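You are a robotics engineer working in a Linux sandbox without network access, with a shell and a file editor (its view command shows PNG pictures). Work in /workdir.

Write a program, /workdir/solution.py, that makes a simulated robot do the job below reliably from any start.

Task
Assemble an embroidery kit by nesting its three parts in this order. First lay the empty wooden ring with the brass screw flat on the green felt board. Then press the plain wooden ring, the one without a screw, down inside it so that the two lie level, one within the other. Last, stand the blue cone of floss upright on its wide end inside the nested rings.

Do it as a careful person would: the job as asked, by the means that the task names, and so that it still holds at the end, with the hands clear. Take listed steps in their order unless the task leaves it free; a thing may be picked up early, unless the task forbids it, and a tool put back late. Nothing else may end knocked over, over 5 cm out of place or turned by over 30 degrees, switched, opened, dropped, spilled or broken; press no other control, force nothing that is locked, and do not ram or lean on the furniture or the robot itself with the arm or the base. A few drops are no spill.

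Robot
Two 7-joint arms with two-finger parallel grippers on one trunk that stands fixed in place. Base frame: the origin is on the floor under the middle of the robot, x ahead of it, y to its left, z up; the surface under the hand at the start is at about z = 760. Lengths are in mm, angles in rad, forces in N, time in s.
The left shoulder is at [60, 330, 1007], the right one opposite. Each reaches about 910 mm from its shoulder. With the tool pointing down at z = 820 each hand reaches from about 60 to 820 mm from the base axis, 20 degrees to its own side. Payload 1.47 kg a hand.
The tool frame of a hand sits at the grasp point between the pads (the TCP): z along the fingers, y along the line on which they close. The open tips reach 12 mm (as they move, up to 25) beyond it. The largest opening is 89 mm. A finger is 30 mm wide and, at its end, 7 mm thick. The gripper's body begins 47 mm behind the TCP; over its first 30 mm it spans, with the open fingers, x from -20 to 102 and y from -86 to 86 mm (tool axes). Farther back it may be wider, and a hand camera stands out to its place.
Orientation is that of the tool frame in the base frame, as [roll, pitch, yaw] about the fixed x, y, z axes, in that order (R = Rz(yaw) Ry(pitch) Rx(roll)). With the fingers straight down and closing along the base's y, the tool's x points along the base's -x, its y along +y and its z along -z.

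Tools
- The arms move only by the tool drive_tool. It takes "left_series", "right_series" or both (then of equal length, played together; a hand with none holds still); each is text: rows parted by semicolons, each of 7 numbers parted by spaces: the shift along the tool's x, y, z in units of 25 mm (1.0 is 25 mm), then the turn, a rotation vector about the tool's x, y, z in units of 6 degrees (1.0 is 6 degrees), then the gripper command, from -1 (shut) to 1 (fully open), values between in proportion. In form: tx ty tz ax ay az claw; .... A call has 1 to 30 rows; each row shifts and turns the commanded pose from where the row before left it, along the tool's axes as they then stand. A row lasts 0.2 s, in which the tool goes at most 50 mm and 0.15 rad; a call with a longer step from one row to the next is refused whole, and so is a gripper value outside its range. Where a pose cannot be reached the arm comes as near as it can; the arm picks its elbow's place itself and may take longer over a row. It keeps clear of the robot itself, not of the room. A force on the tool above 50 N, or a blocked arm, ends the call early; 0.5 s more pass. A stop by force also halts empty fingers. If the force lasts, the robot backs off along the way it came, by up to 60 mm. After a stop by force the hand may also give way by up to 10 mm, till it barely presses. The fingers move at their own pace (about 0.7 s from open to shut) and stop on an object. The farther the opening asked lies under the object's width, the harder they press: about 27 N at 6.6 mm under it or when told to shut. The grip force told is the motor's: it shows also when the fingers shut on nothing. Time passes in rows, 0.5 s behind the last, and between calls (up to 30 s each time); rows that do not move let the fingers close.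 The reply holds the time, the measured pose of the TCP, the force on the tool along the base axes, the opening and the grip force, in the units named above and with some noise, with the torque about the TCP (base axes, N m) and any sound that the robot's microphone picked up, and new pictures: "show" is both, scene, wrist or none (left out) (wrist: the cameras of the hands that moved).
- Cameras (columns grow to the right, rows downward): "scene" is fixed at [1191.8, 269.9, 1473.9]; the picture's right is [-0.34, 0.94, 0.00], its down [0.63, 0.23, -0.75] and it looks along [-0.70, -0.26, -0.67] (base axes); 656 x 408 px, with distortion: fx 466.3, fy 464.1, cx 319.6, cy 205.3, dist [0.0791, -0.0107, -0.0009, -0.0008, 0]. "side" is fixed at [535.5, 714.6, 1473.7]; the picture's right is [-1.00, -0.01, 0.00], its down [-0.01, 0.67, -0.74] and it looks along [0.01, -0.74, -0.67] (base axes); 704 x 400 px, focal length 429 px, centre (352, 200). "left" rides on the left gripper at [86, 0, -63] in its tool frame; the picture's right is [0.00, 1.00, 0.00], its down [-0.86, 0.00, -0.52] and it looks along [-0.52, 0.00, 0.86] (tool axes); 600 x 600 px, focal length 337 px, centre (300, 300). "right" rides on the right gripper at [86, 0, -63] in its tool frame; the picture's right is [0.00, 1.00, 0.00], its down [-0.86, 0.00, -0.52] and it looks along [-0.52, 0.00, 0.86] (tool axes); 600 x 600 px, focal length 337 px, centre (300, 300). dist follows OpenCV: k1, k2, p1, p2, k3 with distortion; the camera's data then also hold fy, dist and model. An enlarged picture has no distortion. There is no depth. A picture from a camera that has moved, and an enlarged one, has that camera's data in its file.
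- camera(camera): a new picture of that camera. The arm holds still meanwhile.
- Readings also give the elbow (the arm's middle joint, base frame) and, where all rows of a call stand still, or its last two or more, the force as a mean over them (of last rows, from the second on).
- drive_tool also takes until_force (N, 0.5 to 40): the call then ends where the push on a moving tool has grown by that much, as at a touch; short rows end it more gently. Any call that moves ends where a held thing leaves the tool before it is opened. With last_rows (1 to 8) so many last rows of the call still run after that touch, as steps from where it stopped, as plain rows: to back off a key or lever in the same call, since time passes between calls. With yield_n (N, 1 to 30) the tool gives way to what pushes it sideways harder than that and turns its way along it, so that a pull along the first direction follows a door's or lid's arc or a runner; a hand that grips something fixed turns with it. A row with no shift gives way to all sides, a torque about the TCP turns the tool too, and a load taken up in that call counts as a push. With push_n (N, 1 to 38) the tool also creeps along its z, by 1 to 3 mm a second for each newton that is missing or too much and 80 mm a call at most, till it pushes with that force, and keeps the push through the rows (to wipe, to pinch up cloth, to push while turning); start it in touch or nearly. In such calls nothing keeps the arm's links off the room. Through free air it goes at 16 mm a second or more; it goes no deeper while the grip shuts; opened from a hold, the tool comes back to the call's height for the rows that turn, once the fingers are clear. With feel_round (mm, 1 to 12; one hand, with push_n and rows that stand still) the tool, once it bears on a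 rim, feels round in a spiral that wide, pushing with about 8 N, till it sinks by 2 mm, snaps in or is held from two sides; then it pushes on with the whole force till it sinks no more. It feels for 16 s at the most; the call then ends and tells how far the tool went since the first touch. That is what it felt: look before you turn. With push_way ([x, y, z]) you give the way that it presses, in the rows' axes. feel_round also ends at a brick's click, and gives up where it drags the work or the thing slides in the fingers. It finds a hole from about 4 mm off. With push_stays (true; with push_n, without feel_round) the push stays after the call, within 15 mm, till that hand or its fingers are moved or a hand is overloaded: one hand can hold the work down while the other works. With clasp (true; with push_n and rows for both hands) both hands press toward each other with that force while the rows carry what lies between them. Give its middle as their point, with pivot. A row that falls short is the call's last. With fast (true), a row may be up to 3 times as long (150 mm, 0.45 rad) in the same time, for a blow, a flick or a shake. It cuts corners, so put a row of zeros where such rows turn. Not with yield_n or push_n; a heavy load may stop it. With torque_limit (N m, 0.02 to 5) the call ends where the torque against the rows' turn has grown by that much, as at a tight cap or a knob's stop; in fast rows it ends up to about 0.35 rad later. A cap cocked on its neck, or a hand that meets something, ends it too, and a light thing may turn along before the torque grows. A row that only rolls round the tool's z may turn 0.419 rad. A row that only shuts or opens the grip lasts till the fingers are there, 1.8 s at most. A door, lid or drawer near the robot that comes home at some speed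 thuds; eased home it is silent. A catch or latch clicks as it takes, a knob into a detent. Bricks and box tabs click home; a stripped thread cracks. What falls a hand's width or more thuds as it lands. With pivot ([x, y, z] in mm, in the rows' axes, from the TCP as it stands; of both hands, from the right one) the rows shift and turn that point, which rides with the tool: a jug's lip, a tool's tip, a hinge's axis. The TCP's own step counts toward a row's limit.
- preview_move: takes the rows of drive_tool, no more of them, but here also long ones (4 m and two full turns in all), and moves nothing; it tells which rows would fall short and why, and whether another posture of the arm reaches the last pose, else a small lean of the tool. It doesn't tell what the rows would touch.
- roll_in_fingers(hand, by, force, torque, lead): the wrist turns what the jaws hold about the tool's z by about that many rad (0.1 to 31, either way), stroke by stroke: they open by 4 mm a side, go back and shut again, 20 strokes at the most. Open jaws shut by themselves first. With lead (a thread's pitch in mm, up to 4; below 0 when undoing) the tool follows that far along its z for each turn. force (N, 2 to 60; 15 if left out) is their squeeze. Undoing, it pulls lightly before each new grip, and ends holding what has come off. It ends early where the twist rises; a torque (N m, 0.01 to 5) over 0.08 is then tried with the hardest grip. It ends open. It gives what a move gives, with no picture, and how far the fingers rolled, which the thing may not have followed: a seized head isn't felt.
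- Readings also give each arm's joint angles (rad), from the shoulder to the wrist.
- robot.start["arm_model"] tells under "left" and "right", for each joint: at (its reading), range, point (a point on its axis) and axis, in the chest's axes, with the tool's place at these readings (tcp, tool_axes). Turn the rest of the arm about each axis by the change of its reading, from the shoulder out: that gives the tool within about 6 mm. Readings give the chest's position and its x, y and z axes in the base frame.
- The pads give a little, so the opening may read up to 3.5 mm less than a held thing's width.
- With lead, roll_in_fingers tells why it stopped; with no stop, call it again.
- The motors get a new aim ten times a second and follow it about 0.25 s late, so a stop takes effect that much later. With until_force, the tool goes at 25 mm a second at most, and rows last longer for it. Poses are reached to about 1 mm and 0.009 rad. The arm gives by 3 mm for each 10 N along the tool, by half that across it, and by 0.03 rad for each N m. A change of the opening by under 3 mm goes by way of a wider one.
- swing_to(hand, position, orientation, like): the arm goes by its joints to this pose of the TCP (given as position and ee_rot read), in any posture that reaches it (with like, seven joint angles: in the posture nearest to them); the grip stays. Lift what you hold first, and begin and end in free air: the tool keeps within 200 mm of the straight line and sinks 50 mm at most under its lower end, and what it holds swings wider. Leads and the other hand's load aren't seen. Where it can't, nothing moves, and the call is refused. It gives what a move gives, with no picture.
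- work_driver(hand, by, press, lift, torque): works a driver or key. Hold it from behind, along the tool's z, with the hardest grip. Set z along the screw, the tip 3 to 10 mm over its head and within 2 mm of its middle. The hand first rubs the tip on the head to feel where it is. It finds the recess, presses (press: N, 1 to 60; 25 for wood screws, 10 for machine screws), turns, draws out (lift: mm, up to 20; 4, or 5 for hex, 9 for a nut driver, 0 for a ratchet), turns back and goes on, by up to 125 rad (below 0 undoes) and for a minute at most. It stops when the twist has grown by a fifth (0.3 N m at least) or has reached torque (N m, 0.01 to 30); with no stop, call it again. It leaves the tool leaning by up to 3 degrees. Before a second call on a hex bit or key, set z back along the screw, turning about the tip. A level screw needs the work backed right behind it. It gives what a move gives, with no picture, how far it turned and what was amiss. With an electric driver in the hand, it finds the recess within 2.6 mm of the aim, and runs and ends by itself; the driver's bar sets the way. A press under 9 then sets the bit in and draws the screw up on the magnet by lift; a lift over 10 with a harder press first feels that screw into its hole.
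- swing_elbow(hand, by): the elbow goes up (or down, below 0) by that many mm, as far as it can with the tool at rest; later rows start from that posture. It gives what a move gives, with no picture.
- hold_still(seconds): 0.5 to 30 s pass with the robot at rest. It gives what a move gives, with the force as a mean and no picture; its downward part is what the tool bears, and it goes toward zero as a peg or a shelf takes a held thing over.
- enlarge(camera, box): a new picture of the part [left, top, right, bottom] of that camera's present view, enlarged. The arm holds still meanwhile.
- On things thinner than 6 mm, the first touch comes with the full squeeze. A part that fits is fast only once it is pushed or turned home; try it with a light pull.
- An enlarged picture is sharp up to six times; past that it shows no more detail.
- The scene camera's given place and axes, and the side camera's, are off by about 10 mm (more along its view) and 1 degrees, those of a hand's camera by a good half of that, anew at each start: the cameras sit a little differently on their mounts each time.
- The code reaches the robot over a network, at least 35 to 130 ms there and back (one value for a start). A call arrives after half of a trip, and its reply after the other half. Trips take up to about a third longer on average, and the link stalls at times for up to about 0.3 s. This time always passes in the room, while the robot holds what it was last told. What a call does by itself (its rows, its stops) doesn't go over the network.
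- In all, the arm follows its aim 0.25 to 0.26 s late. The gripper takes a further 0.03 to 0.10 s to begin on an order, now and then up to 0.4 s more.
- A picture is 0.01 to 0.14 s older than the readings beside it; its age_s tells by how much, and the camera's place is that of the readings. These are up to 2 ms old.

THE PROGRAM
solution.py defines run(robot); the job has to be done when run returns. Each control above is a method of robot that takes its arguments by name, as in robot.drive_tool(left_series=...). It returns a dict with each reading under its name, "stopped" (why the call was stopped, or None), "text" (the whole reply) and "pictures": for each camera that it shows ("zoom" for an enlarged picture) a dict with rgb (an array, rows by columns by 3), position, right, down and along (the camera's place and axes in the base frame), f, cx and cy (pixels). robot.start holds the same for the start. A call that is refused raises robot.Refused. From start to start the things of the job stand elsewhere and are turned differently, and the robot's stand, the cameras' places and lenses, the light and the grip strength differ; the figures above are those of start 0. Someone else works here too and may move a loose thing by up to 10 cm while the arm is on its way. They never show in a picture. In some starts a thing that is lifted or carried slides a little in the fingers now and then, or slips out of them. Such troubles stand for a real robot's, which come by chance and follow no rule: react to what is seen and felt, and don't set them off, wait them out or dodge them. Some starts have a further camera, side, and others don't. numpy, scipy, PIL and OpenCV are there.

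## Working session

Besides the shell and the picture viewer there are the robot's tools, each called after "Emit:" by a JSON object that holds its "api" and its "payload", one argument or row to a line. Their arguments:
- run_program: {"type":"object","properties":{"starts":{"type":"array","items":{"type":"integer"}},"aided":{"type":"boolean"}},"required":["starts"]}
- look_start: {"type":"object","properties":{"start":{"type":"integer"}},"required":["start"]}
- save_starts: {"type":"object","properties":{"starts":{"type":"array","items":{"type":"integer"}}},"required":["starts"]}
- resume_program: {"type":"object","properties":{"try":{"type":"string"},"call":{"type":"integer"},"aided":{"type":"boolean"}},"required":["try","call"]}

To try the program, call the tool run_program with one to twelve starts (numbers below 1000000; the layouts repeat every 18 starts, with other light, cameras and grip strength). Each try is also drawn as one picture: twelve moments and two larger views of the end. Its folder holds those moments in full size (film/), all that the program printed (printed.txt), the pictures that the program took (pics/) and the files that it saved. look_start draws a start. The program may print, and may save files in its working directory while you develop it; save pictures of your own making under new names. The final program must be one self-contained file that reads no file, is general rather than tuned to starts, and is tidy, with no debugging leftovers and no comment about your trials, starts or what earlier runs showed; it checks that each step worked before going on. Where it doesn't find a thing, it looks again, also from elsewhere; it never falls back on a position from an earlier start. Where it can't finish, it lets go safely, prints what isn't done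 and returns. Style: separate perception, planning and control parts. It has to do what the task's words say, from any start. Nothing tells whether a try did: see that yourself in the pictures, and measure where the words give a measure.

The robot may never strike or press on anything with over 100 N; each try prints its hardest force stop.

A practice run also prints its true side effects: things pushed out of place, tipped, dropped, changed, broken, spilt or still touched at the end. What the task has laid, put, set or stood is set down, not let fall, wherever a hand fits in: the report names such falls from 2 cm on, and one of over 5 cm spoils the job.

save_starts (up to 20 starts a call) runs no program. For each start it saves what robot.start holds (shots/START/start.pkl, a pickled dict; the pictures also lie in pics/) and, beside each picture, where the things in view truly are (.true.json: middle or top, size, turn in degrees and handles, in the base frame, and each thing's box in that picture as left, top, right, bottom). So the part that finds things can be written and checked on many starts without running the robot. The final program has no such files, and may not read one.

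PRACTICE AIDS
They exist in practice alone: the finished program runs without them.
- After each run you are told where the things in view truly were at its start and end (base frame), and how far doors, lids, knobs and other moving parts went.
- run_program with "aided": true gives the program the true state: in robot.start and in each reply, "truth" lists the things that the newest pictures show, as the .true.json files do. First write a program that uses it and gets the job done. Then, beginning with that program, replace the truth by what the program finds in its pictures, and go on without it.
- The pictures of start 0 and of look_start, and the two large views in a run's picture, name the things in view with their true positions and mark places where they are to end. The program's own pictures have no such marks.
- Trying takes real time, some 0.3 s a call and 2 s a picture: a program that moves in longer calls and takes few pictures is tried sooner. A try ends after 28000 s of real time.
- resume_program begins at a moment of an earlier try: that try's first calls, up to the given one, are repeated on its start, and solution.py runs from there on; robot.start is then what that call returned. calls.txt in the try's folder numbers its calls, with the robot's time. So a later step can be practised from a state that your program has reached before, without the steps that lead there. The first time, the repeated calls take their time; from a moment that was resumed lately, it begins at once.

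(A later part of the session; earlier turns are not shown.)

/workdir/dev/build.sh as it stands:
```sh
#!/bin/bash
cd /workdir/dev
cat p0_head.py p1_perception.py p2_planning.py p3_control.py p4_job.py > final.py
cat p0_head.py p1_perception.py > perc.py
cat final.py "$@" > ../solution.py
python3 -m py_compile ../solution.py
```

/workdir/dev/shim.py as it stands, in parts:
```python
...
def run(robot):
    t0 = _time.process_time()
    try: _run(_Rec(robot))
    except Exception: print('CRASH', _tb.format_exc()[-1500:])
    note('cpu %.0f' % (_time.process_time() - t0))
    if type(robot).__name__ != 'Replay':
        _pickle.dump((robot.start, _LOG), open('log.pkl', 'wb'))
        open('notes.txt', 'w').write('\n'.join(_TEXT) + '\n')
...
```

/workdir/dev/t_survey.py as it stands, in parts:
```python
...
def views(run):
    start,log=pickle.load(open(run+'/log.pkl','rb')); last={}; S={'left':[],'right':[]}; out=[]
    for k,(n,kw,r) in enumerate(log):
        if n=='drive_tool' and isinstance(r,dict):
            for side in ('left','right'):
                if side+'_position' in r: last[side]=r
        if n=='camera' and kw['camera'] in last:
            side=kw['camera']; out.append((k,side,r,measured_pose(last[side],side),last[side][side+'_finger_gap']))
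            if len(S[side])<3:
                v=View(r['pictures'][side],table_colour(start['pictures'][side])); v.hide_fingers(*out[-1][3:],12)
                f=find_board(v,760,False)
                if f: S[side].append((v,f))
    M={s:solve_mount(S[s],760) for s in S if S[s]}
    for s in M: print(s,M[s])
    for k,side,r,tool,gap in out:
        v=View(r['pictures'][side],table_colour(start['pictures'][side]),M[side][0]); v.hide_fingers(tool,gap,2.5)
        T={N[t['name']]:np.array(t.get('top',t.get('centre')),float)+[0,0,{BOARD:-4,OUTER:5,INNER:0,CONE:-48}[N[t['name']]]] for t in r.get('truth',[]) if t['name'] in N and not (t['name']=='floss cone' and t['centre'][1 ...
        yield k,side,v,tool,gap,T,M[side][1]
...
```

```bash
cd /workdir/dev; sed -i 's/find_board(v,760,False)/find_board(v,760,calibrated=False)/' t_survey.py; python3 t_survey.py ../runs/009_start6 ../runs/009_start15 2>&1 | tail -50; cat t_spot.py | head -40
```

```text
left (array([11.94, -3.37, 16.8 ,  0.  ,  0.  , -0.01]), array([555.55,  31.46, 760.  ,   0.  ,   0.  ,   1.55]), np.float64(0.14603554256121953))
right (array([ 8.32, -0.69, -1.18, -0.  , -0.  , -0.01]), array([554.82,  31.15, 760.  ,   0.  ,   0.  ,   1.56]), np.float64(0.09865173516160641))
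6 left 0.5s felt  [ 0.59 -0.68  0.  ] s0.000
9 left 0.4s felt  [ 0.51 -0.6   0.  ] s0.000
15 left 0.4s felt  [ 0.55 -0.46  0.  ] s0.000
18 left 0.4s felt  [ 0.79 -0.42  0.  ] s0.000
21 left 0.5s blue  [ 1.12 -0.35  0.  ] s0.000 ring  [ 0.49 -0.32  0.1 ] s0.005
24 left 0.5s ring  [ 0.37 -0.7  -0.1 ] s0.006
39 left 0.6s felt  [ 0.34 -1.16  0.  ] s0.000 ring  [ 0.83 -0.11  0.18] s0.002
42 left 0.6s ring  [ 0.39 -0.24 -0.2 ] s0.004
61 left 0.5s felt  [ 0.61 -0.35  0.  ] s0.000 ring  [ 0.87 -1.02  0.11] s0.001
65 right 0.6s felt  [-0.15 -0.87  0.  ] s0.000 ring  [ 0.24 -1.49  0.74] s0.006
68 right 0.5s felt  [-0.26 -0.83  0.  ] s0.000 ring  [-0.18 -1.33  0.83] s0.006
71 right 0.6s felt  [-0.18 -0.85  0.  ] s0.000 ring  [-0.16 -1.31  0.62] s0.005
74 right 1.8s plain [-0.45 -1.28  0.33] s0.003
105 right 1.0s felt  [-0.21 -0.89  0.  ] s0.000 ring  [ 0.17 -1.34  0.59] s0.003 plain [-0.54 -1.13  1.42] s0.007
109 left 0.9s felt  [ 0.51 -0.19  0.  ] s0.000 ring  [ 0.9  -0.71  0.05] s0.000 plain [ 0.25 -0.48  0.87] s0.006
123 left 1.0s felt  [ 0.63 -0.2   0.  ] s0.000 ring  [ 0.26 -0.87  0.11] s0.001 plain [0.57 0.36 0.96] s0.006
126 left 0.4s blue  [0.99 0.25 0.  ] s0.000
129 left 1.6s blue  [0.22 0.79 0.  ] s0.000
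144 left 1.2s felt  [ 0.88 -0.15  0.  ] s0.000 blue  [0.68 1.7  0.  ] s0.000 ring  [ 0.65 -0.85  0.29] s0.008 plain [0.4  0.59 1.38] s0.012
left (array([ 4.05, -1.87, -1.15,  0.01,  0.01,  0.  ]), array([534.26, -57.14, 760.  ,   0.  ,   0.  ,   0.69]), np.float64(0.1660672100801847))
right (array([-0.31,  0.44,  0.68,  0.01,  0.02, -0.  ]), array([534.42, -56.8 , 760.  ,   0.  ,   0.  ,   0.67]), np.float64(0.2550396038653185))
6 right 0.4s felt  [0.54 0.48 0.  ] s0.000
9 right 0.4s felt  [ 0.48 -0.04  0.  ] s0.000
15 right 0.3s felt  [0.27 0.14 0.  ] s0.000
18 right 0.3s felt  [0.34 0.39 0.  ] s0.000
22 left 0.5s felt  [0.33 0.03 0.  ] s0.000
25 left 0.3s felt  [ 0.19 -0.14  0.  ] s0.000
28 left 0.4s felt  [ 0.25 -0.24  0.  ] s0.000
31 left 1.9s blue  [-1.14 -2.96  0.  ] s0.000
34 left 1.6s ring  [ 0.16 -0.32  0.33] s0.001
53 left 0.4s felt  [ 0.23 -0.46  0.  ] s0.000 ring  [ 0.62 -0.01  0.67] s0.006
57 right 0.4s plain [ 0.55 -0.    0.22] s0.002
110 right 2.1s ring  [ 5.4   0.37 -0.45] s0.001 plain [1.87 1.09 0.07] s0.001
131 right 0.8s felt  [2.44 0.05 0.  ] s0.000 ring  [0.96 0.25 0.14] s0.086 plain [-1.77  0.76  0.57] s0.003
150 right 0.5s felt  [0.87 0.52 0.  ] s0.000 ring  [0.83 0.4  0.11] s0.003
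153 right 2.0s plain [ 0.74  0.38 -0.11] s0.001
200 right 2.2s ring  [ 4.25 -0.24 -0.39] s0.002 plain [0.56 0.48 0.  ] s0.002
import sys,pickle,json,time; sys.path.insert(0,'dev')
from perc import *
np.set_printoptions(precision=1,suppress=True,linewidth=200)
names={BOARD:'felt bead board',OUTER:'outer ring',INNER:'inner hoop ring',CONE:'floss cone'}
for i in range(36):
    s=pickle.load(open(f'shots/{i}/start.pkl','rb'))
    T={t['name']:t for t in reversed(json.load(open(f'shots/{i}/pics/000_scene.true.json'))['things'])}
    views={}
    for c,p in s['pictures'].items():
        v=views[c]=View(p,table_colour(p))
        if c in('left','right'): v.hide_fingers(make_pose(s[c+'_position']),89,10)
    out=[];t0=time.time()
    for th,n in names.items():
        c=T[n].get('top',T[n].get('centre'))
        for sel in (('scene','left','right'),('scene',)):
            r=spot(th,[views[k] for k in sel],World())
            out.append('/'.join('%d'%apart(x,c) for x in r[:2]) or '-')
        out.append('|')
    print(i,*out,round(time.time()-t0,1))
```

Emit:
{"api": "run_program", "payload": {
  "starts": [0,8,15,3],
  "aided": true
}}

```text
start 0: the program ran to its end; ended at 59 s after 26 calls; force stops 0; side effects: none; picture: runs/010_start0/film.png
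truly, at the start (base frame, mm): outer hoop ring middle [548.0, 253.0, 765.0], turned -90.0 degrees; felt bead board middle [566.0, 9.0, 764.0], turned 16.0 degrees; inner hoop ring middle [503.0, -310.0, 765.0], turned -10.0 degrees; outer ring top [543.0, 288.0, 760.0], turned -90.0 degrees; floss cone middle [775.0, 360.0, 808.0], turned 7.0 degrees; outer ring half middle [543.0, 331.0, 765.0], turned to 0.0 degrees (shut 0.0, open 3.0); outer ring screw middle [618.0, 281.0, 765.0], turned to 0.0 degrees (shut 0.0, open 2880.0); practice hoop middle [790.0, -248.0, 765.0], turned -70.0 degrees
truly, at the end (base frame, mm): outer hoop ring middle [548.0, 253.0, 765.0], turned -90.0 degrees; felt bead board middle [566.0, 9.0, 764.0], turned 16.0 degrees; inner hoop ring middle [503.0, -310.0, 765.0], turned -10.0 degrees; outer ring top [543.0, 288.0, 760.0], turned -90.0 degrees; floss cone middle [775.0, 360.0, 808.0], turned 7.0 degrees; outer ring half middle [543.0, 331.0, 765.0], turned to 0.0 degrees (shut 0.0, open 3.0); outer ring screw middle [618.0, 281.0, 765.0], turned to 0.0 degrees (shut 0.0, open 2880.0); parked thread middle [843.0, 195.0, 773.0]; linen cloth middle [836.0, 184.0, 764.0]; tiger embroidery hoop middle [864.0, 151.0, 767.0], turned -90.0 degrees; butter floss skein middle [892.0, 304.0, 766.0], turned -90.0 degrees; hoop thumb screw middle [921.0, 175.0, 769.0], turned to -0.0 degrees (shut -360.0, open 360.0)
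truly, parts that move: outer ring half turns from 0 (shut) to 3 (open) degrees: 0 at the start, 0 to 0 on the way, 0 at the end; outer ring screw turns from 0 (shut) to 2880 (open) degrees: 0 at the start, 0 to 0 on the way, 0 at the end; practice hoop screw turns from -360 (shut) to 0 (open) degrees: 0 at the start, 0 to 0 on the way, 0 at the end; hoop thumb screw turns from -360 (shut) to 360 (open) degrees: -0 at the start, -0 to -0 on the way, -0 at the end
CRASH Traceback (most recent call last):
  File "solution.py", line 1550, in run
    try: _run(_Rec(robot))
         ~~~~^^^^^^^^^^^^^
  File "solution.py", line 1499, in run
    job.assemble()
    ~~~~~~~~~~~~^^
  File "solution.py", line 1491, in assemble
    smooth = self.attempt(self.handler.free_the_hands) and self.attempt(self.advance, not smooth)
                                                           ~~~~~~~~~~~~^^^^^^^^^^^^^^^^^^^^^^^^^^
  File "solution.py", line 1480, in attempt
    action(*arguments)
    ~~~~~~^^^^^^^^^^^^
  File "solution.py", line 1471, in advance
    action(hand)
    ~~~~~~^^^^^^
  File "solution.py", line 1409, in lay_outer
    if self.handler.fetch(hand, OUTER, BOARD):
       ~~~~~~~~~~~~~~~~~~^^^^^^^^^^^^^^^^^^^^
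  File "solution.py", line 1312, in fetch
    transfer = self.plan(hand, thing, self.world.poses[goal])
  File "solution.py", line 1527, in g
    r = f(*a, **k); t = show(a, r)
                        ~~~~^^^^^^
  File "solution.py", line 1538, in <lambda>
    _wrap(Handler, 'plan', lambda a, r: (a[1].side, a[2].name, r and (r.pick, len(r.route), r.place)))
                                                                                            ^^^^^^^
AttributeError: 'Transfer' object has no attribute 'place'

start 8: the program ran to its end; ended at 89 s after 37 calls; force stops 0; side effects: none; picture: runs/010_start8/film.png
truly, at the start (base frame, mm): outer hoop ring middle [447.0, 260.0, 765.0], turned -142.0 degrees; felt bead board middle [708.0, -92.0, 764.0], turned 94.0 degrees; inner hoop ring middle [456.0, -334.0, 765.0], turned -113.0 degrees; outer ring top [472.0, 285.0, 760.0], turned -142.0 degrees; floss cone middle [665.0, 233.0, 808.0], turned 94.0 degrees; outer ring screw middle [512.0, 221.0, 765.0], turned to 0.0 degrees (shut 0.0, open 2880.0); outer ring half middle [506.0, 311.0, 765.0], turned to 0.0 degrees (shut 0.0, open 3.0)
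truly, at the end (base frame, mm): outer hoop ring middle [447.0, 260.0, 765.0], turned -142.0 degrees; felt bead board middle [708.0, -92.0, 764.0], turned 94.0 degrees; inner hoop ring middle [456.0, -334.0, 765.0], turned -113.0 degrees; outer ring top [472.0, 285.0, 760.0], turned -142.0 degrees; floss cone middle [665.0, 233.0, 808.0], turned 94.0 degrees; outer ring screw middle [512.0, 221.0, 765.0], turned to 0.0 degrees (shut 0.0, open 2880.0); outer ring half middle [506.0, 311.0, 765.0], turned to 0.0 degrees (shut 0.0, open 3.0); parked thread middle [754.0, 118.0, 771.0]; parked thread middle [789.0, 137.0, 773.0]; linen cloth middle [786.0, 134.0, 764.0]; parked thread middle [795.0, 148.0, 773.0]; tiger embroidery hoop middle [814.0, 101.0, 767.0], turned -90.0 degrees; butter floss skein middle [842.0, 254.0, 766.0], turned -90.0 degrees
truly, parts that move: outer ring screw turns from 0 (shut) to 2880 (open) degrees: 0 at the start, 0 to 0 on the way, 0 at the end; outer ring half turns from 0 (shut) to 3 (open) degrees: 0 at the start, 0 to 0 on the way, 0 at the end; winder crank turns from 0 (shut) to 360 (open) degrees: 0 at the start, 0 to 0 on the way, 0 at the end; practice hoop screw turns from -360 (shut) to 0 (open) degrees: 0 at the start, 0 to 0 on the way, 0 at the end; hoop thumb screw turns from -360 (shut) to 360 (open) degrees: -0 at the start, -0 to -0 on the way, -0 at the end
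CRASH Traceback (most recent call last):
  File "solution.py", line 1550, in run
    try: _run(_Rec(robot))
         ~~~~^^^^^^^^^^^^^
  File "solution.py", line 1499, in run
    job.assemble()
    ~~~~~~~~~~~~^^
  File "solution.py", line 1491, in assemble
    smooth = self.attempt(self.handler.free_the_hands) and self.attempt(self.advance, not smooth)
                                                           ~~~~~~~~~~~~^^^^^^^^^^^^^^^^^^^^^^^^^^
  File "solution.py", line 1480, in attempt
    action(*arguments)
    ~~~~~~^^^^^^^^^^^^
  File "solution.py", line 1471, in advance
    action(hand)
    ~~~~~~^^^^^^
  File "solution.py", line 1409, in lay_outer
    if self.handler.fetch(hand, OUTER, BOARD):
       ~~~~~~~~~~~~~~~~~~^^^^^^^^^^^^^^^^^^^^
  File "solution.py", line 1312, in fetch
    transfer = self.plan(hand, thing, self.world.poses[goal])
  File "solution.py", line 1527, in g
    r = f(*a, **k); t = show(a, r)
                        ~~~~^^^^^^
  File "solution.py", line 1538, in <lambda>
    _wrap(Handler, 'plan', lambda a, r: (a[1].side, a[2].name, r and (r.pick, len(r.route), r.place)))
                                                                                            ^^^^^^^
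AttributeError: 'Transfer' object has no attribute 'place'

start 15: the program ran to its end; ended at 110 s after 51 calls; force stops 0; side effects: none; picture: runs/010_start15/film.png
truly, at the start (base frame, mm): outer hoop ring middle [517.0, 260.0, 765.0], turned 43.0 degrees; felt bead board middle [534.0, -57.0, 764.0], turned -141.0 degrees; inner hoop ring middle [495.0, -306.0, 765.0], turned -133.0 degrees; outer ring top [495.0, 233.0, 760.0], turned 43.0 degrees; floss cone middle [860.0, 395.0, 808.0], turned 143.0 degrees; outer ring screw middle [449.0, 292.0, 765.0], turned to 0.0 degrees (shut 0.0, open 2880.0); outer ring half middle [464.0, 203.0, 765.0], turned to 0.0 degrees (shut 0.0, open 3.0)
truly, at the end (base frame, mm): outer hoop ring middle [517.0, 260.0, 765.0], turned 43.0 degrees; felt bead board middle [562.0, -106.0, 764.0], turned -143.0 degrees; inner hoop ring middle [495.0, -306.0, 765.0], turned -133.0 degrees; outer ring top [495.0, 233.0, 760.0], turned 43.0 degrees; floss cone middle [860.0, 395.0, 808.0], turned 143.0 degrees; outer ring half middle [464.0, 203.0, 765.0], turned to 0.0 degrees (shut 0.0, open 3.0); outer ring screw middle [449.0, 292.0, 765.0], turned to 0.0 degrees (shut 0.0, open 2880.0); linen cloth middle [836.0, 134.0, 764.0]; tiger embroidery hoop middle [864.0, 101.0, 767.0], turned -90.0 degrees; butter floss skein middle [892.0, 254.0, 766.0], turned -90.0 degrees
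truly, parts that move: outer ring screw turns from 0 (shut) to 2880 (open) degrees: 0 at the start, 0 to 0 on the way, 0 at the end; outer ring half turns from 0 (shut) to 3 (open) degrees: 0 at the start, 0 to 0 on the way, 0 at the end; hoop thumb screw turns from -360 (shut) to 360 (open) degrees: -0 at the start, -0 to -0 on the way, -0 at the end; practice hoop screw turns from -360 (shut) to 0 (open) degrees: 0 at the start, 0 to 0 on the way, 0 at the end
CRASH Traceback (most recent call last):
  File "solution.py", line 1550, in run
    try: _run(_Rec(robot))
         ~~~~^^^^^^^^^^^^^
  File "solution.py", line 1499, in run
    job.assemble()
    ~~~~~~~~~~~~^^
  File "solution.py", line 1491, in assemble
    smooth = self.attempt(self.handler.free_the_hands) and self.attempt(self.advance, not smooth)
                                                           ~~~~~~~~~~~~^^^^^^^^^^^^^^^^^^^^^^^^^^
  File "solution.py", line 1480, in attempt
    action(*arguments)
    ~~~~~~^^^^^^^^^^^^
  File "solution.py", line 1471, in advance
    action(hand)
    ~~~~~~^^^^^^
  File "solution.py", line 1409, in lay_outer
    if self.handler.fetch(hand, OUTER, BOARD):
       ~~~~~~~~~~~~~~~~~~^^^^^^^^^^^^^^^^^^^^
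  File "solution.py", line 1312, in fetch
    transfer = self.plan(hand, thing, self.world.poses[goal])
  File "solution.py", line 1527, in g
    r = f(*a, **k); t = show(a, r)
                        ~~~~^^^^^^
  File "solution.py", line 1538, in <lambda>
    _wrap(Handler, 'plan', lambda a, r: (a[1].side, a[2].name, r and (r.pick, len(r.route), r.place)))
                                                                                            ^^^^^^^
AttributeError: 'Transfer' object has no attribute 'place'

start 3: the program ran to its end; ended at 88 s after 37 calls; force stops 0; side effects: none; picture: runs/010_start3/film.png
truly, at the start (base frame, mm): outer hoop ring middle [435.0, 75.0, 765.0], turned 162.0 degrees; felt bead board middle [447.0, -216.0, 764.0], turned -5.0 degrees; inner hoop ring middle [497.0, -490.0, 765.0], turned -121.0 degrees; outer ring top [470.0, 69.0, 760.0], turned 162.0 degrees; floss cone middle [663.0, 313.0, 808.0], turned 6.0 degrees; outer ring half middle [511.0, 56.0, 765.0], turned to 0.0 degrees (shut 0.0, open 3.0); outer ring screw middle [440.0, 0.0, 765.0], turned to 0.0 degrees (shut 0.0, open 2880.0)
truly, at the end (base frame, mm): outer hoop ring middle [435.0, 75.0, 765.0], turned 162.0 degrees; felt bead board middle [447.0, -216.0, 764.0], turned -5.0 degrees; inner hoop ring middle [497.0, -490.0, 765.0], turned -121.0 degrees; outer ring top [470.0, 69.0, 760.0], turned 162.0 degrees; floss cone middle [663.0, 313.0, 808.0], turned 6.0 degrees; outer ring half middle [511.0, 56.0, 765.0], turned to 0.0 degrees (shut 0.0, open 3.0); outer ring screw middle [440.0, 0.0, 765.0], turned to 0.0 degrees (shut 0.0, open 2880.0); linen cloth middle [786.0, 84.0, 764.0]; tiger embroidery hoop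 middle [814.0, 51.0, 767.0], turned -90.0 degrees; butter floss skein middle [842.0, 204.0, 766.0], turned -90.0 degrees; hoop thumb screw middle [871.0, 75.0, 769.0], turned to -0.0 degrees (shut -360.0, open 360.0)
truly, parts that move: outer ring half turns from 0 (shut) to 3 (open) degrees: 0 at the start, 0 to 0 on the way, 0 at the end; outer ring screw turns from 0 (shut) to 2880 (open) degrees: 0 at the start, 0 to 0 on the way, 0 at the end; practice hoop screw turns from -360 (shut) to 0 (open) degrees: 0 at the start, 0 to 0 on the way, 0 at the end; hoop thumb screw turns from -360 (shut) to 360 (open) degrees: -0 at the start, -0 to -0 on the way, -0 at the end
CRASH Traceback (most recent call last):
  File "solution.py", line 1550, in run
    try: _run(_Rec(robot))
         ~~~~^^^^^^^^^^^^^
  File "solution.py", line 1499, in run
    job.assemble()
    ~~~~~~~~~~~~^^
  File "solution.py", line 1491, in assemble
    smooth = self.attempt(self.handler.free_the_hands) and self.attempt(self.advance, not smooth)
                                                           ~~~~~~~~~~~~^^^^^^^^^^^^^^^^^^^^^^^^^^
  File "solution.py", line 1480, in attempt
    action(*arguments)
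    ~~~~~~^^^^^^^^^^^^
  File "solution.py", line 1471, in advance
    action(hand)
    ~~~~~~^^^^^^
  File "solution.py", line 1409, in lay_outer
    if self.handler.fetch(hand, OUTER, BOARD):
       ~~~~~~~~~~~~~~~~~~^^^^^^^^^^^^^^^^^^^^
  File "solution.py", line 1312, in fetch
    transfer = self.plan(hand, thing, self.world.poses[goal])
  File "solution.py", line 1527, in g
    r = f(*a, **k); t = show(a, r)
                        ~~~~^^^^^^
  File "solution.py", line 1538, in <lambda>
    _wrap(Handler, 'plan', lambda a, r: (a[1].side, a[2].name, r and (r.pick, len(r.route), r.place)))
                                                                                            ^^^^^^^
AttributeError: 'Transfer' object has no attribute 'place'
```

```bash
cd /workdir/dev; sed -i 's/len(r.route), r.place)/len(r.route), r.path[-2])/; s/format_exc()\[-1500:\]/format_exc()[-500:]/' shim.py; ./build.sh shim.py; cut -c1-250 ../runs/010_start15/notes.txt | head -14
```

```text
[12] lower right True [498.6 -80.6 792.3] tips 767.9
[16] solve_mount [-37.3  -14.24   4.48] [ 3.56 -9.44 15.08] board [538.46 -60.18 759.9    0.     0.     0.99] misfit 51.61 [160, 149, 150]
[24] lower right True [ 527.2 -116.3  792.5] tips 768.1
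[28] solve_mount [-2.31  0.82  0.5 ] [0.2  0.45 0.11] board [ 562.29 -104.67  760.1     0.      0.      0.64] misfit 0.12 [160, 149, 155]
[31] survey felt  ['felt (562.0 -104.9 760.1 s0.000)'] screw None {'B': [562, -106, 764], 'I': [495, -306, 765], 'O': [495, 233, 760], 'C': [860, 395, 808]}
[34] survey felt  ['felt (562.4 -104.8 760.1 s0.000)'] screw None {'B': [562, -106, 764], 'I': [495, -306, 765], 'O': [495, 233, 760], 'C': [860, 395, 808]}
[44] solve_mount [ 2.6  -2.26 -1.24] [ 0.39 -0.13  1.15] board [ 561.95 -105.88  760.1     0.      0.      0.67] misfit 0.17 [160, 150, 139]
[47] survey blue  ['blue (858.3 392.4 760.1 s0.000)', 'felt (561.9 -105.9 760.1 s0.000)'] screw None {'B': [562, -106, 764], 'I': [495, -306, 765], 'O': [495, 233, 760], 'C': [860, 395, 808]}
[50] survey ring  ['ring (495.1 232.7 765.4 s0.002)', 'blue (858.3 392.4 760.1 s0.000)', 'felt (561.9 -105.9 760.1 s0.000)'] screw 132 {'B': [562, -106, 764], 'I': [495, -306, 765], 'O': [495, 233, 760], 'C': [860, 395, 808]}
[51] CRASH Traceback (most recent call last):
  File "solution.py", line 1550, in run
    try: _run(_Rec(robot))
         ~~~~^^^^^^^^^^^^^
  File "solution.py", line 1499, in run
```

Emit:
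{"api": "run_program", "payload": {
  "starts": [8],
  "aided": true
}}

```text
start 8: the program ran to its end; ended at 242 s after 121 calls; force stops 0; side effects: none; picture: runs/011_start8/film.png
truly, at the start (base frame, mm): outer hoop ring middle [447.0, 260.0, 765.0], turned -142.0 degrees; felt bead board middle [708.0, -92.0, 764.0], turned 94.0 degrees; inner hoop ring middle [456.0, -334.0, 765.0], turned -113.0 degrees; outer ring top [472.0, 285.0, 760.0], turned -142.0 degrees; floss cone middle [665.0, 233.0, 808.0], turned 94.0 degrees; outer ring screw middle [512.0, 221.0, 765.0], turned to 0.0 degrees (shut 0.0, open 2880.0); outer ring half middle [506.0, 311.0, 765.0], turned to 0.0 degrees (shut 0.0, open 3.0)
truly, at the end (base frame, mm): outer hoop ring middle [683.0, -115.0, 773.0], turned -145.0 degrees; felt bead board middle [708.0, -92.0, 764.0], turned 94.0 degrees; inner hoop ring middle [708.0, -91.0, 773.0], turned -115.0 degrees; outer ring top [709.0, -91.0, 768.0], turned -145.0 degrees; floss cone middle [711.0, -92.0, 816.0], turned 79.0 degrees; winder crank middle [684.0, -680.0, 823.0], turned to 0.0 degrees (shut 0.0, open 360.0)
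truly, parts that move: outer ring screw turns from 0 (shut) to 2880 (open) degrees: 0 at the start, 0 to 0 on the way, 0 at the end; outer ring half turns from 0 (shut) to 3 (open) degrees: 0 at the start, 0 to 0 on the way, 0 at the end; winder crank turns from 0 (shut) to 360 (open) degrees: 0 at the start, 0 to 0 on the way, 0 at the end; practice hoop screw turns from -360 (shut) to 0 (open) degrees: 0 at the start, 0 to 0 on the way, 0 at the end; hoop thumb screw turns from -360 (shut) to 360 (open) degrees: -0 at the start, -0 to -0 on the way, -0 at the end; winder chuck turns from 0 (shut) to 360 (open) degrees: 0 at the start, 0 to 0 on the way, 0 at the end
The kit is assembled.
```

```bash
cd /workdir; cut -c1-230 runs/011_start8/notes.txt | grep -v "survey" 
```

```text
[12] lower right True [ 663.5 -112.6  792.5] tips 768.1
[16] solve_mount [-7.01 -3.34 -4.96] [ 0.1   0.59 -0.46] board [708.47 -92.57 760.1    0.     0.     1.63] misfit 0.18 [146, 142, 151]
[29] solve_mount [-0.32  5.89 -6.94] [-0.19 -0.31 -0.35] board [707.94 -92.08 760.1    0.     0.     1.64] misfit 0.13 [160, 146, 149]
[37] plan right ring with the screw (array([422.12, 239.04, 788.35,   0.  ,   0.  ,  -3.98]), 2, array([ 655.99, -135.72,  795.45,    0.  ,   -0.  ,   -4.01]))
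[42] lower right False [422.8 238.6 787.8] tips 762.6
[43] open_to right 5.7
[45] check_grip (473.8 283.1 801.1 s0.011) off [ -0.61 -68.14 -23.03] axis [-0.01  0.    1.  ] gap 5.7
[48] check_grip (710.1 -92.0 802.2 s0.011) off [ -0.85 -67.41 -21.65] axis [-0. -0.  1.] gap 5.7
[48] line_up held (710.1 -92.0 802.2 s0.011) goal (708.8 -91.9 760.5 s0.002) (77, 77) {'B': [708, -92, 764], 'I': [456, -334, 765], 'O': [709, -92, 796], 'C': [665, 233, 808]}
[51] lower right True [ 657.4 -134.3  795.7] tips 770.9
[60] plan right plain ring (array([ 402.32, -366.23,  791.41,    0.  ,    0.  ,   -4.18]), 2, array([ 653.86, -122.03,  798.45,   -0.  ,   -0.  ,   -4.21]))
[65] lower right False [ 403.8 -366.3  790.4] tips 765.2
[66] open_to right 5.8
[68] check_grip (458.1 -335.4 801.9 s0.008) off [ -0.92 -62.93 -25.31] axis [-0.01 -0.    1.  ] gap 5.8
[72] check_grip (706.7 -92.6 808.7 s0.012) off [ -1.47 -61.91 -24.24] axis [ 0.   -0.01  1.  ] gap 5.8
[72] line_up held (706.7 -92.6 808.7 s0.012) goal (709.4 -91.9 773.7 s0.005) (196, 221) {'B': [708, -92, 764], 'I': [706, -92, 808], 'O': [708, -91, 768], 'C': [665, 233, 808]}
[75] lower right True [ 653.6 -120.9  802.8] tips 778.0
[75] try_insertion True outer (709.4 -91.9 773.7 s0.005) held (708.6 -92.2 778.9 s0.005)
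[82]   preview right hand would fall short: row 1, 2, 5 (row 1: the arm is stretched; short by 12.0 mm and 0.017 rad; no clear posture reaches the last pose from here; it does with the 
[86] lower right True [699.9 -28.5 802.3] tips 777.9
[89] lower right True [ 648.8 -113.7  802.2] tips 777.8
[92] lower right True [ 742.4 -144.9  802.5] tips 778.1
[102] plan left blue cone (array([665.43, 232.69, 824.1 ,   0.  ,  -0.72,   0.07]), 2, array([708.89, -91.5 , 832.1 ,  -0.  ,  -0.72,  -0.2 ]))
[106] lower left False [664.9 233.7 824.5] tips 812.0
[107] open_to left 40.9
[109] check_grip (664.3 235.2 793.6 s0.001) off [-43.94   0.94 -49.79] axis [ 0.66 -0.    0.75] gap 40.9
[112] check_grip (708.8 -91.4 794.0 s0.012) off [-44.6    0.86 -49.34] axis [ 0.67 -0.    0.74] gap 40.9
[112] line_up held (708.8 -91.4 794.0 s0.012) goal (708.8 -90.0 774.0 s0.009) (59, 76) {'B': [708, -92, 764], 'I': [708, -91, 773], 'O': [709, -91, 768], 'C': [710, -93, 844]}
[115] lower left True [709.9 -91.7 832.9] tips 809.2
[121] The kit is assembled.
[121] cpu 39
```

View /workdir/runs/011_start8/film.png

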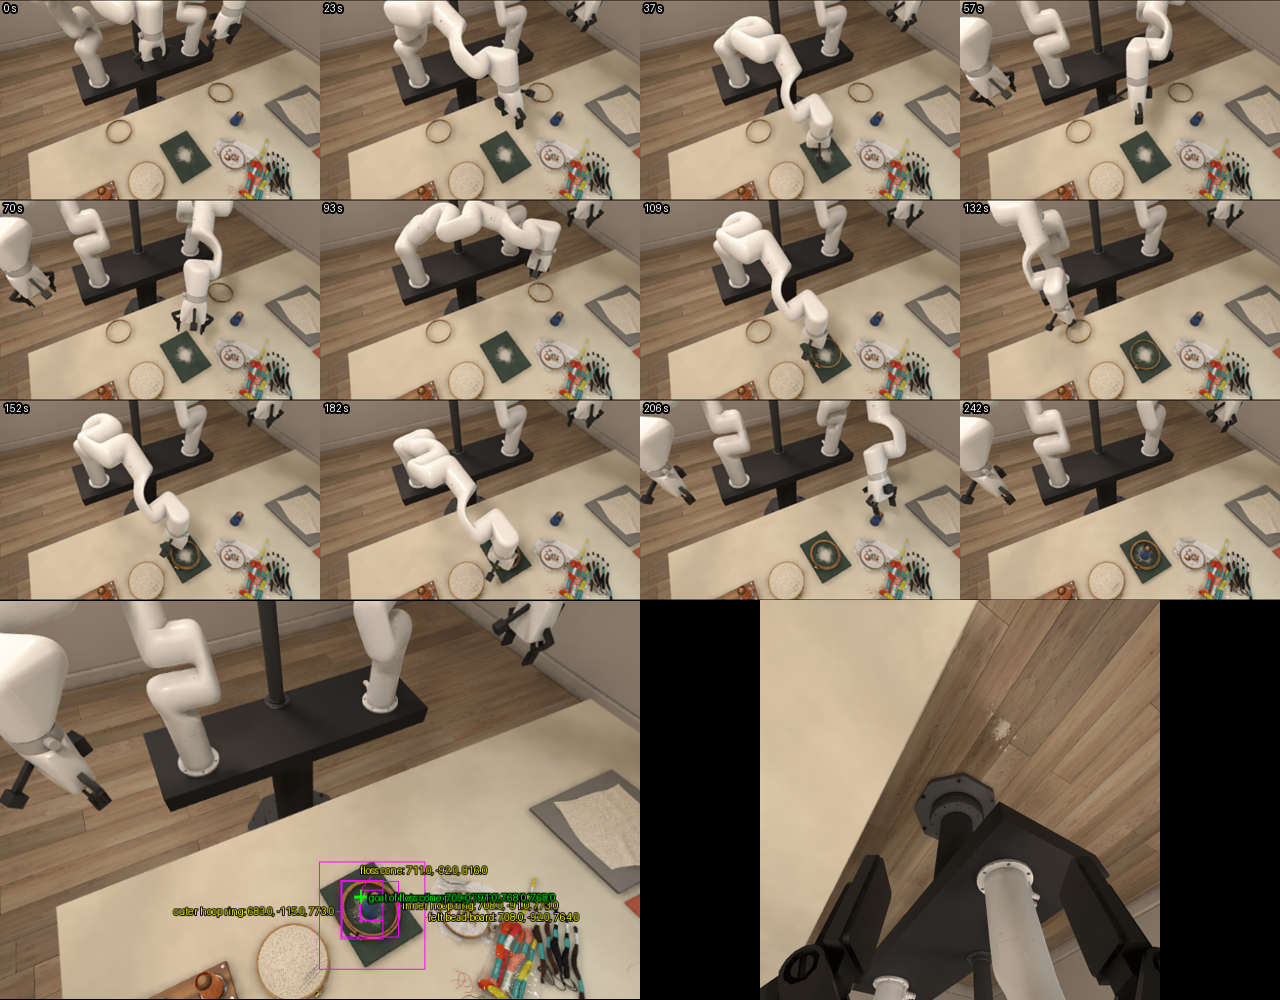

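Emit:
{"api": "run_program", "payload": {
  "starts": [0,2,3,4,12,14,15,17],
  "aided": true
}}

```text
start 0: the program ran to its end; ended at 229 s after 118 calls; force stops 0; side effects: none; picture: runs/012_start0/film.png
truly, at the start (base frame, mm): outer hoop ring middle [548.0, 253.0, 765.0], turned -90.0 degrees; felt bead board middle [566.0, 9.0, 764.0], turned 16.0 degrees; inner hoop ring middle [503.0, -310.0, 765.0], turned -10.0 degrees; outer ring top [543.0, 288.0, 760.0], turned -90.0 degrees; floss cone middle [775.0, 360.0, 808.0], turned 7.0 degrees; outer ring half middle [543.0, 331.0, 765.0], turned to 0.0 degrees (shut 0.0, open 3.0); outer ring screw middle [618.0, 281.0, 765.0], turned to 0.0 degrees (shut 0.0, open 2880.0); practice hoop middle [790.0, -248.0, 765.0], turned -70.0 degrees
truly, at the end (base frame, mm): outer hoop ring middle [568.0, -26.0, 773.0], turned -95.0 degrees; felt bead board middle [566.0, 9.0, 764.0], turned 16.0 degrees; inner hoop ring middle [565.0, 10.0, 773.0], turned -13.0 degrees; outer ring top [566.0, 9.0, 768.0], turned -95.0 degrees; floss cone middle [568.0, 9.0, 816.0], turned 3.0 degrees
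truly, parts that move: outer ring half turns from 0 (shut) to 3 (open) degrees: 0 at the start, 0 to 0 on the way, 0 at the end; outer ring screw turns from 0 (shut) to 2880 (open) degrees: 0 at the start, 0 to 0 on the way, 0 at the end; practice hoop screw turns from -360 (shut) to 0 (open) degrees: 0 at the start, 0 to 0 on the way, 0 at the end; hoop thumb screw turns from -360 (shut) to 360 (open) degrees: -0 at the start, -0 to -0 on the way, -0 at the end; winder chuck turns from 0 (shut) to 360 (open) degrees: 0 at the start, 0 to 0 on the way, 0 at the end; winder crank turns from 0 (shut) to 360 (open) degrees: 0 at the start, 0 to 0 on the way, 0 at the end
The kit is assembled.

start 2: the program ran to its end; ended at 263 s after 136 calls; force stops 0; side effects: none; picture: runs/012_start2/film.png
truly, at the start (base frame, mm): outer hoop ring middle [425.0, 249.0, 765.0], turned -95.0 degrees; felt bead board middle [425.0, 13.0, 764.0], turned 151.0 degrees; inner hoop ring middle [447.0, -338.0, 765.0], turned -23.0 degrees; outer ring top [423.0, 284.0, 760.0], turned -95.0 degrees; floss cone middle [610.0, 376.0, 808.0], turned 92.0 degrees; outer ring half middle [426.0, 327.0, 765.0], turned to 0.0 degrees (shut 0.0, open 3.0); outer ring screw middle [497.0, 271.0, 765.0], turned to 0.0 degrees (shut 0.0, open 2880.0); linen cloth middle [736.0, 184.0, 764.0]; practice hoop middle [690.0, -248.0, 765.0], turned -70.0 degrees
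truly, at the end (base frame, mm): outer hoop ring middle [435.0, -89.0, 773.0], turned -99.0 degrees; felt bead board middle [438.0, -56.0, 764.0], turned 148.0 degrees; inner hoop ring middle [436.0, -53.0, 773.0], turned -19.0 degrees; outer ring top [436.0, -54.0, 768.0], turned -99.0 degrees; floss cone middle [435.0, -53.0, 816.0], turned 90.0 degrees; winder crank middle [634.0, -630.0, 823.0], turned to 0.0 degrees (shut 0.0, open 360.0); winder chuck middle [665.0, -530.0, 806.0], turned to 0.0 degrees (shut 0.0, open 360.0); floss cone middle [665.0, -420.0, 824.0], turned -90.0 degrees
truly, parts that move: outer ring half turns from 0 (shut) to 3 (open) degrees: 0 at the start, 0 to 0 on the way, 0 at the end; outer ring screw turns from 0 (shut) to 2880 (open) degrees: 0 at the start, 0 to 0 on the way, 0 at the end; winder crank turns from 0 (shut) to 360 (open) degrees: 0 at the start, 0 to 0 on the way, 0 at the end; winder chuck turns from 0 (shut) to 360 (open) degrees: 0 at the start, 0 to 0 on the way, 0 at the end; hoop thumb screw turns from -360 (shut) to 360 (open) degrees: -0 at the start, -0 to -0 on the way, -0 at the end; practice hoop screw turns from -360 (shut) to 0 (open) degrees: 0 at the start, 0 to 0 on the way, 0 at the end
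The kit is assembled.

start 3: the program ran to its end; ended at 280 s after 147 calls; force stops 0; side effects: none; picture: runs/012_start3/film.png
truly, at the start (base frame, mm): outer hoop ring middle [435.0, 75.0, 765.0], turned 162.0 degrees; felt bead board middle [447.0, -216.0, 764.0], turned -5.0 degrees; inner hoop ring middle [497.0, -490.0, 765.0], turned -121.0 degrees; outer ring top [470.0, 69.0, 760.0], turned 162.0 degrees; floss cone middle [663.0, 313.0, 808.0], turned 6.0 degrees; outer ring half middle [511.0, 56.0, 765.0], turned to 0.0 degrees (shut 0.0, open 3.0); outer ring screw middle [440.0, 0.0, 765.0], turned to 0.0 degrees (shut 0.0, open 2880.0)
truly, at the end (base frame, mm): outer hoop ring middle [413.0, -207.0, 773.0], turned 156.0 degrees; felt bead board middle [447.0, -216.0, 764.0], turned -5.0 degrees; inner hoop ring middle [446.0, -216.0, 773.0], turned -118.0 degrees; outer ring top [447.0, -216.0, 768.0], turned 156.0 degrees; floss cone middle [448.0, -217.0, 816.0], turned 0.0 degrees; outer ring half middle [487.0, -233.0, 773.0], turned to 0.0 degrees (shut 0.0, open 3.0)
truly, parts that move: outer ring half turns from 0 (shut) to 3 (open) degrees: 0 at the start, 0 to 0 on the way, 0 at the end; outer ring screw turns from 0 (shut) to 2880 (open) degrees: 0 at the start, 0 to 0 on the way, 0 at the end; practice hoop screw turns from -360 (shut) to 0 (open) degrees: 0 at the start, 0 to 0 on the way, 0 at the end; hoop thumb screw turns from -360 (shut) to 360 (open) degrees: -0 at the start, -0 to -0 on the way, -0 at the end; winder chuck turns from 0 (shut) to 360 (open) degrees: 0 at the start, 0 to 0 on the way, 0 at the end; winder crank turns from 0 (shut) to 360 (open) degrees: 0 at the start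, 0 to 0 on the way, 0 at the end
Setback: the blue cone has left the fingers
The kit is assembled.

start 4: the program ran to its end; ended at 223 s after 116 calls; force stops 0; side effects: none; picture: runs/012_start4/film.png
truly, at the start (base frame, mm): outer hoop ring middle [531.0, 279.0, 765.0], turned 50.0 degrees; felt bead board middle [480.0, -46.0, 764.0], turned 44.0 degrees; inner hoop ring middle [474.0, -358.0, 765.0], turned -29.0 degrees; outer ring top [512.0, 249.0, 760.0], turned 50.0 degrees; floss cone middle [700.0, 445.0, 808.0], turned 102.0 degrees; outer ring screw middle [459.0, 302.0, 765.0], turned to 0.0 degrees (shut 0.0, open 2880.0); outer ring half middle [485.0, 215.0, 765.0], turned to 0.0 degrees (shut 0.0, open 3.0); practice hoop middle [740.0, -248.0, 765.0], turned -70.0 degrees
truly, at the end (base frame, mm): outer hoop ring middle [498.0, -14.0, 773.0], turned 53.0 degrees; felt bead board middle [480.0, -46.0, 764.0], turned 44.0 degrees; inner hoop ring middle [480.0, -45.0, 773.0], turned -26.0 degrees; outer ring top [481.0, -45.0, 768.0], turned 53.0 degrees; floss cone middle [481.0, -43.0, 816.0], turned 100.0 degrees; winder crank middle [684.0, -630.0, 823.0], turned to 0.0 degrees (shut 0.0, open 360.0)
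truly, parts that move: outer ring screw turns from 0 (shut) to 2880 (open) degrees: 0 at the start, 0 to 0 on the way, 0 at the end; outer ring half turns from 0 (shut) to 3 (open) degrees: 0 at the start, 0 to 0 on the way, 0 at the end; winder crank turns from 0 (shut) to 360 (open) degrees: 0 at the start, 0 to 0 on the way, 0 at the end; hoop thumb screw turns from -360 (shut) to 360 (open) degrees: -0 at the start, -0 to -0 on the way, -0 at the end; winder chuck turns from 0 (shut) to 360 (open) degrees: 0 at the start, 0 to 0 on the way, 0 at the end
The kit is assembled.

start 12: the program ran to its end; ended at 277 s after 146 calls; force stops 0; side effects: none; picture: runs/012_start12/film.png
truly, at the start (base frame, mm): outer hoop ring middle [594.0, 168.0, 765.0], turned -99.0 degrees; felt bead board middle [510.0, -58.0, 764.0], turned 9.0 degrees; inner hoop ring middle [435.0, -528.0, 765.0], turned 91.0 degrees; outer ring top [595.0, 203.0, 760.0], turned -99.0 degrees; floss cone middle [706.0, 297.0, 808.0], turned 93.0 degrees; outer ring half middle [602.0, 246.0, 765.0], turned to 0.0 degrees (shut 0.0, open 3.0); outer ring screw middle [668.0, 184.0, 765.0], turned to 0.0 degrees (shut 0.0, open 2880.0); practice hoop middle [740.0, -348.0, 765.0], turned -70.0 degrees; linen cloth middle [786.0, 84.0, 764.0]; tiger embroidery hoop middle [814.0, 51.0, 767.0], turned -90.0 degrees
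truly, at the end (base frame, mm): outer hoop ring middle [506.0, -92.0, 773.0], turned -105.0 degrees; felt bead board middle [510.0, -58.0, 764.0], turned 9.0 degrees; inner hoop ring middle [510.0, -57.0, 773.0], turned 94.0 degrees; outer ring top [511.0, -57.0, 768.0], turned -105.0 degrees; floss cone middle [511.0, -56.0, 816.0], turned 95.0 degrees
truly, parts that move: outer ring half turns from 0 (shut) to 3 (open) degrees: 0 at the start, 0 to 0 on the way, 0 at the end; outer ring screw turns from 0 (shut) to 2880 (open) degrees: 0 at the start, 0 to 0 on the way, 0 at the end; hoop thumb screw turns from -360 (shut) to 360 (open) degrees: -0 at the start, -0 to -0 on the way, -0 at the end; winder chuck turns from 0 (shut) to 360 (open) degrees: 0 at the start, 0 to 0 on the way, 0 at the end; winder crank turns from 0 (shut) to 360 (open) degrees: 0 at the start, 0 to 0 on the way, 0 at the end
Setback: the blue cone has left the fingers
The kit is assembled.

start 14: the program ran to its end; ended at 238 s after 119 calls; force stops 0; side effects: none; picture: runs/012_start14/film.png
truly, at the start (base frame, mm): outer hoop ring middle [471.0, 42.0, 765.0], turned -67.0 degrees; felt bead board middle [620.0, -120.0, 764.0], turned -90.0 degrees; inner hoop ring middle [508.0, -483.0, 765.0], turned 154.0 degrees; outer ring top [453.0, 72.0, 760.0], turned -67.0 degrees; floss cone middle [753.0, 250.0, 808.0], turned -45.0 degrees; outer ring half middle [436.0, 112.0, 765.0], turned to 0.0 degrees (shut 0.0, open 3.0); outer ring screw middle [525.0, 95.0, 765.0], turned to 0.0 degrees (shut 0.0, open 2880.0); linen cloth middle [786.0, 84.0, 764.0]; tiger embroidery hoop middle [814.0, 51.0, 767.0], turned -90.0 degrees; practice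 hoop middle [740.0, -348.0, 765.0], turned -70.0 degrees
truly, at the end (base frame, mm): outer hoop ring middle [637.0, -152.0, 773.0], turned -69.0 degrees; felt bead board middle [620.0, -120.0, 764.0], turned -90.0 degrees; inner hoop ring middle [620.0, -121.0, 773.0], turned 160.0 degrees; outer ring top [620.0, -121.0, 768.0], turned -69.0 degrees; floss cone middle [620.0, -121.0, 816.0], turned -56.0 degrees
truly, parts that move: outer ring half turns from 0 (shut) to 3 (open) degrees: 0 at the start, 0 to 0 on the way, 0 at the end; outer ring screw turns from 0 (shut) to 2880 (open) degrees: 0 at the start, 0 to 0 on the way, 0 at the end; hoop thumb screw turns from -360 (shut) to 360 (open) degrees: -0 at the start, -0 to -0 on the way, -0 at the end; practice hoop screw turns from -360 (shut) to 0 (open) degrees: 0 at the start, 0 to 0 on the way, 0 at the end; winder chuck turns from 0 (shut) to 360 (open) degrees: 0 at the start, 0 to 0 on the way, 0 at the end; winder crank turns from 0 (shut) to 360 (open) degrees: 0 at the start, 0 to 0 on the way, 0 at the end
The kit is assembled.

start 15: the program ran to its end; ended at 369 s after 181 calls; force stops 0; side effects: none; picture: runs/012_start15/film.png
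truly, at the start (base frame, mm): outer hoop ring middle [517.0, 260.0, 765.0], turned 43.0 degrees; felt bead board middle [534.0, -57.0, 764.0], turned -141.0 degrees; inner hoop ring middle [495.0, -306.0, 765.0], turned -133.0 degrees; outer ring top [495.0, 233.0, 760.0], turned 43.0 degrees; floss cone middle [860.0, 395.0, 808.0], turned 143.0 degrees; outer ring screw middle [449.0, 292.0, 765.0], turned to 0.0 degrees (shut 0.0, open 2880.0); outer ring half middle [464.0, 203.0, 765.0], turned to 0.0 degrees (shut 0.0, open 3.0)
truly, at the end (base frame, mm): outer hoop ring middle [559.0, -31.0, 773.0], turned 39.0 degrees; felt bead board middle [534.0, -57.0, 764.0], turned -141.0 degrees; inner hoop ring middle [534.0, -57.0, 773.0], turned -129.0 degrees; outer ring top [535.0, -57.0, 768.0], turned 39.0 degrees; floss cone middle [535.0, -57.0, 816.0], turned 142.0 degrees
truly, parts that move: outer ring screw turns from 0 (shut) to 2880 (open) degrees: 0 at the start, 0 to 0 on the way, 0 at the end; outer ring half turns from 0 (shut) to 3 (open) degrees: 0 at the start, 0 to 0 on the way, 0 at the end; hoop thumb screw turns from -360 (shut) to 360 (open) degrees: -0 at the start, -0 to -0 on the way, -0 at the end; winder chuck turns from 0 (shut) to 360 (open) degrees: 0 at the start, 0 to 0 on the way, 0 at the end; iron heat dial turns from 0 (shut) to 270 (open) degrees: 0 at the start, 0 to 0 on the way, 0 at the end
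Setback: the ring with the screw is no longer where it was
Setback: the ring with the screw is no longer where it was
The kit is assembled.

start 17: the program ran to its end; ended at 236 s after 123 calls; force stops 0; side effects: none; picture: runs/012_start17/film.png
truly, at the start (base frame, mm): outer hoop ring middle [510.0, 217.0, 765.0], turned -89.0 degrees; felt bead board middle [504.0, -51.0, 764.0], turned 93.0 degrees; inner hoop ring middle [440.0, -381.0, 765.0], turned -76.0 degrees; outer ring top [504.0, 252.0, 760.0], turned -89.0 degrees; floss cone middle [579.0, 338.0, 808.0], turned -31.0 degrees; outer ring half middle [503.0, 295.0, 765.0], turned to 0.0 degrees (shut 0.0, open 3.0); outer ring screw middle [579.0, 247.0, 765.0], turned to 0.0 degrees (shut 0.0, open 2880.0); practice hoop middle [690.0, -298.0, 765.0], turned -70.0 degrees; linen cloth middle [736.0, 134.0, 764.0]; butter floss skein middle [792.0, 254.0, 766.0], turned -90.0 degrees
truly, at the end (base frame, mm): outer hoop ring middle [512.0, -84.0, 773.0], turned -86.0 degrees; felt bead board middle [504.0, -51.0, 764.0], turned 93.0 degrees; inner hoop ring middle [504.0, -50.0, 773.0], turned -80.0 degrees; outer ring top [504.0, -50.0, 768.0], turned -86.0 degrees; floss cone middle [503.0, -50.0, 816.0], turned -29.0 degrees; winder crank middle [634.0, -680.0, 823.0], turned to 0.0 degrees (shut 0.0, open 360.0); winder chuck middle [665.0, -580.0, 806.0], turned to 0.0 degrees (shut 0.0, open 360.0); floss cone middle [665.0, -470.0, 824.0], turned -90.0 degrees
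truly, parts that move: outer ring half turns from 0 (shut) to 3 (open) degrees: 0 at the start, 0 to 0 on the way, 0 at the end; outer ring screw turns from 0 (shut) to 2880 (open) degrees: 0 at the start, 0 to 0 on the way, 0 at the end; winder crank turns from 0 (shut) to 360 (open) degrees: 0 at the start, 0 to 0 on the way, 0 at the end; winder chuck turns from 0 (shut) to 360 (open) degrees: 0 at the start, 0 to 0 on the way, 0 at the end; hoop thumb screw turns from -360 (shut) to 360 (open) degrees: -0 at the start, -0 to -0 on the way, -0 at the end
The kit is assembled.
```

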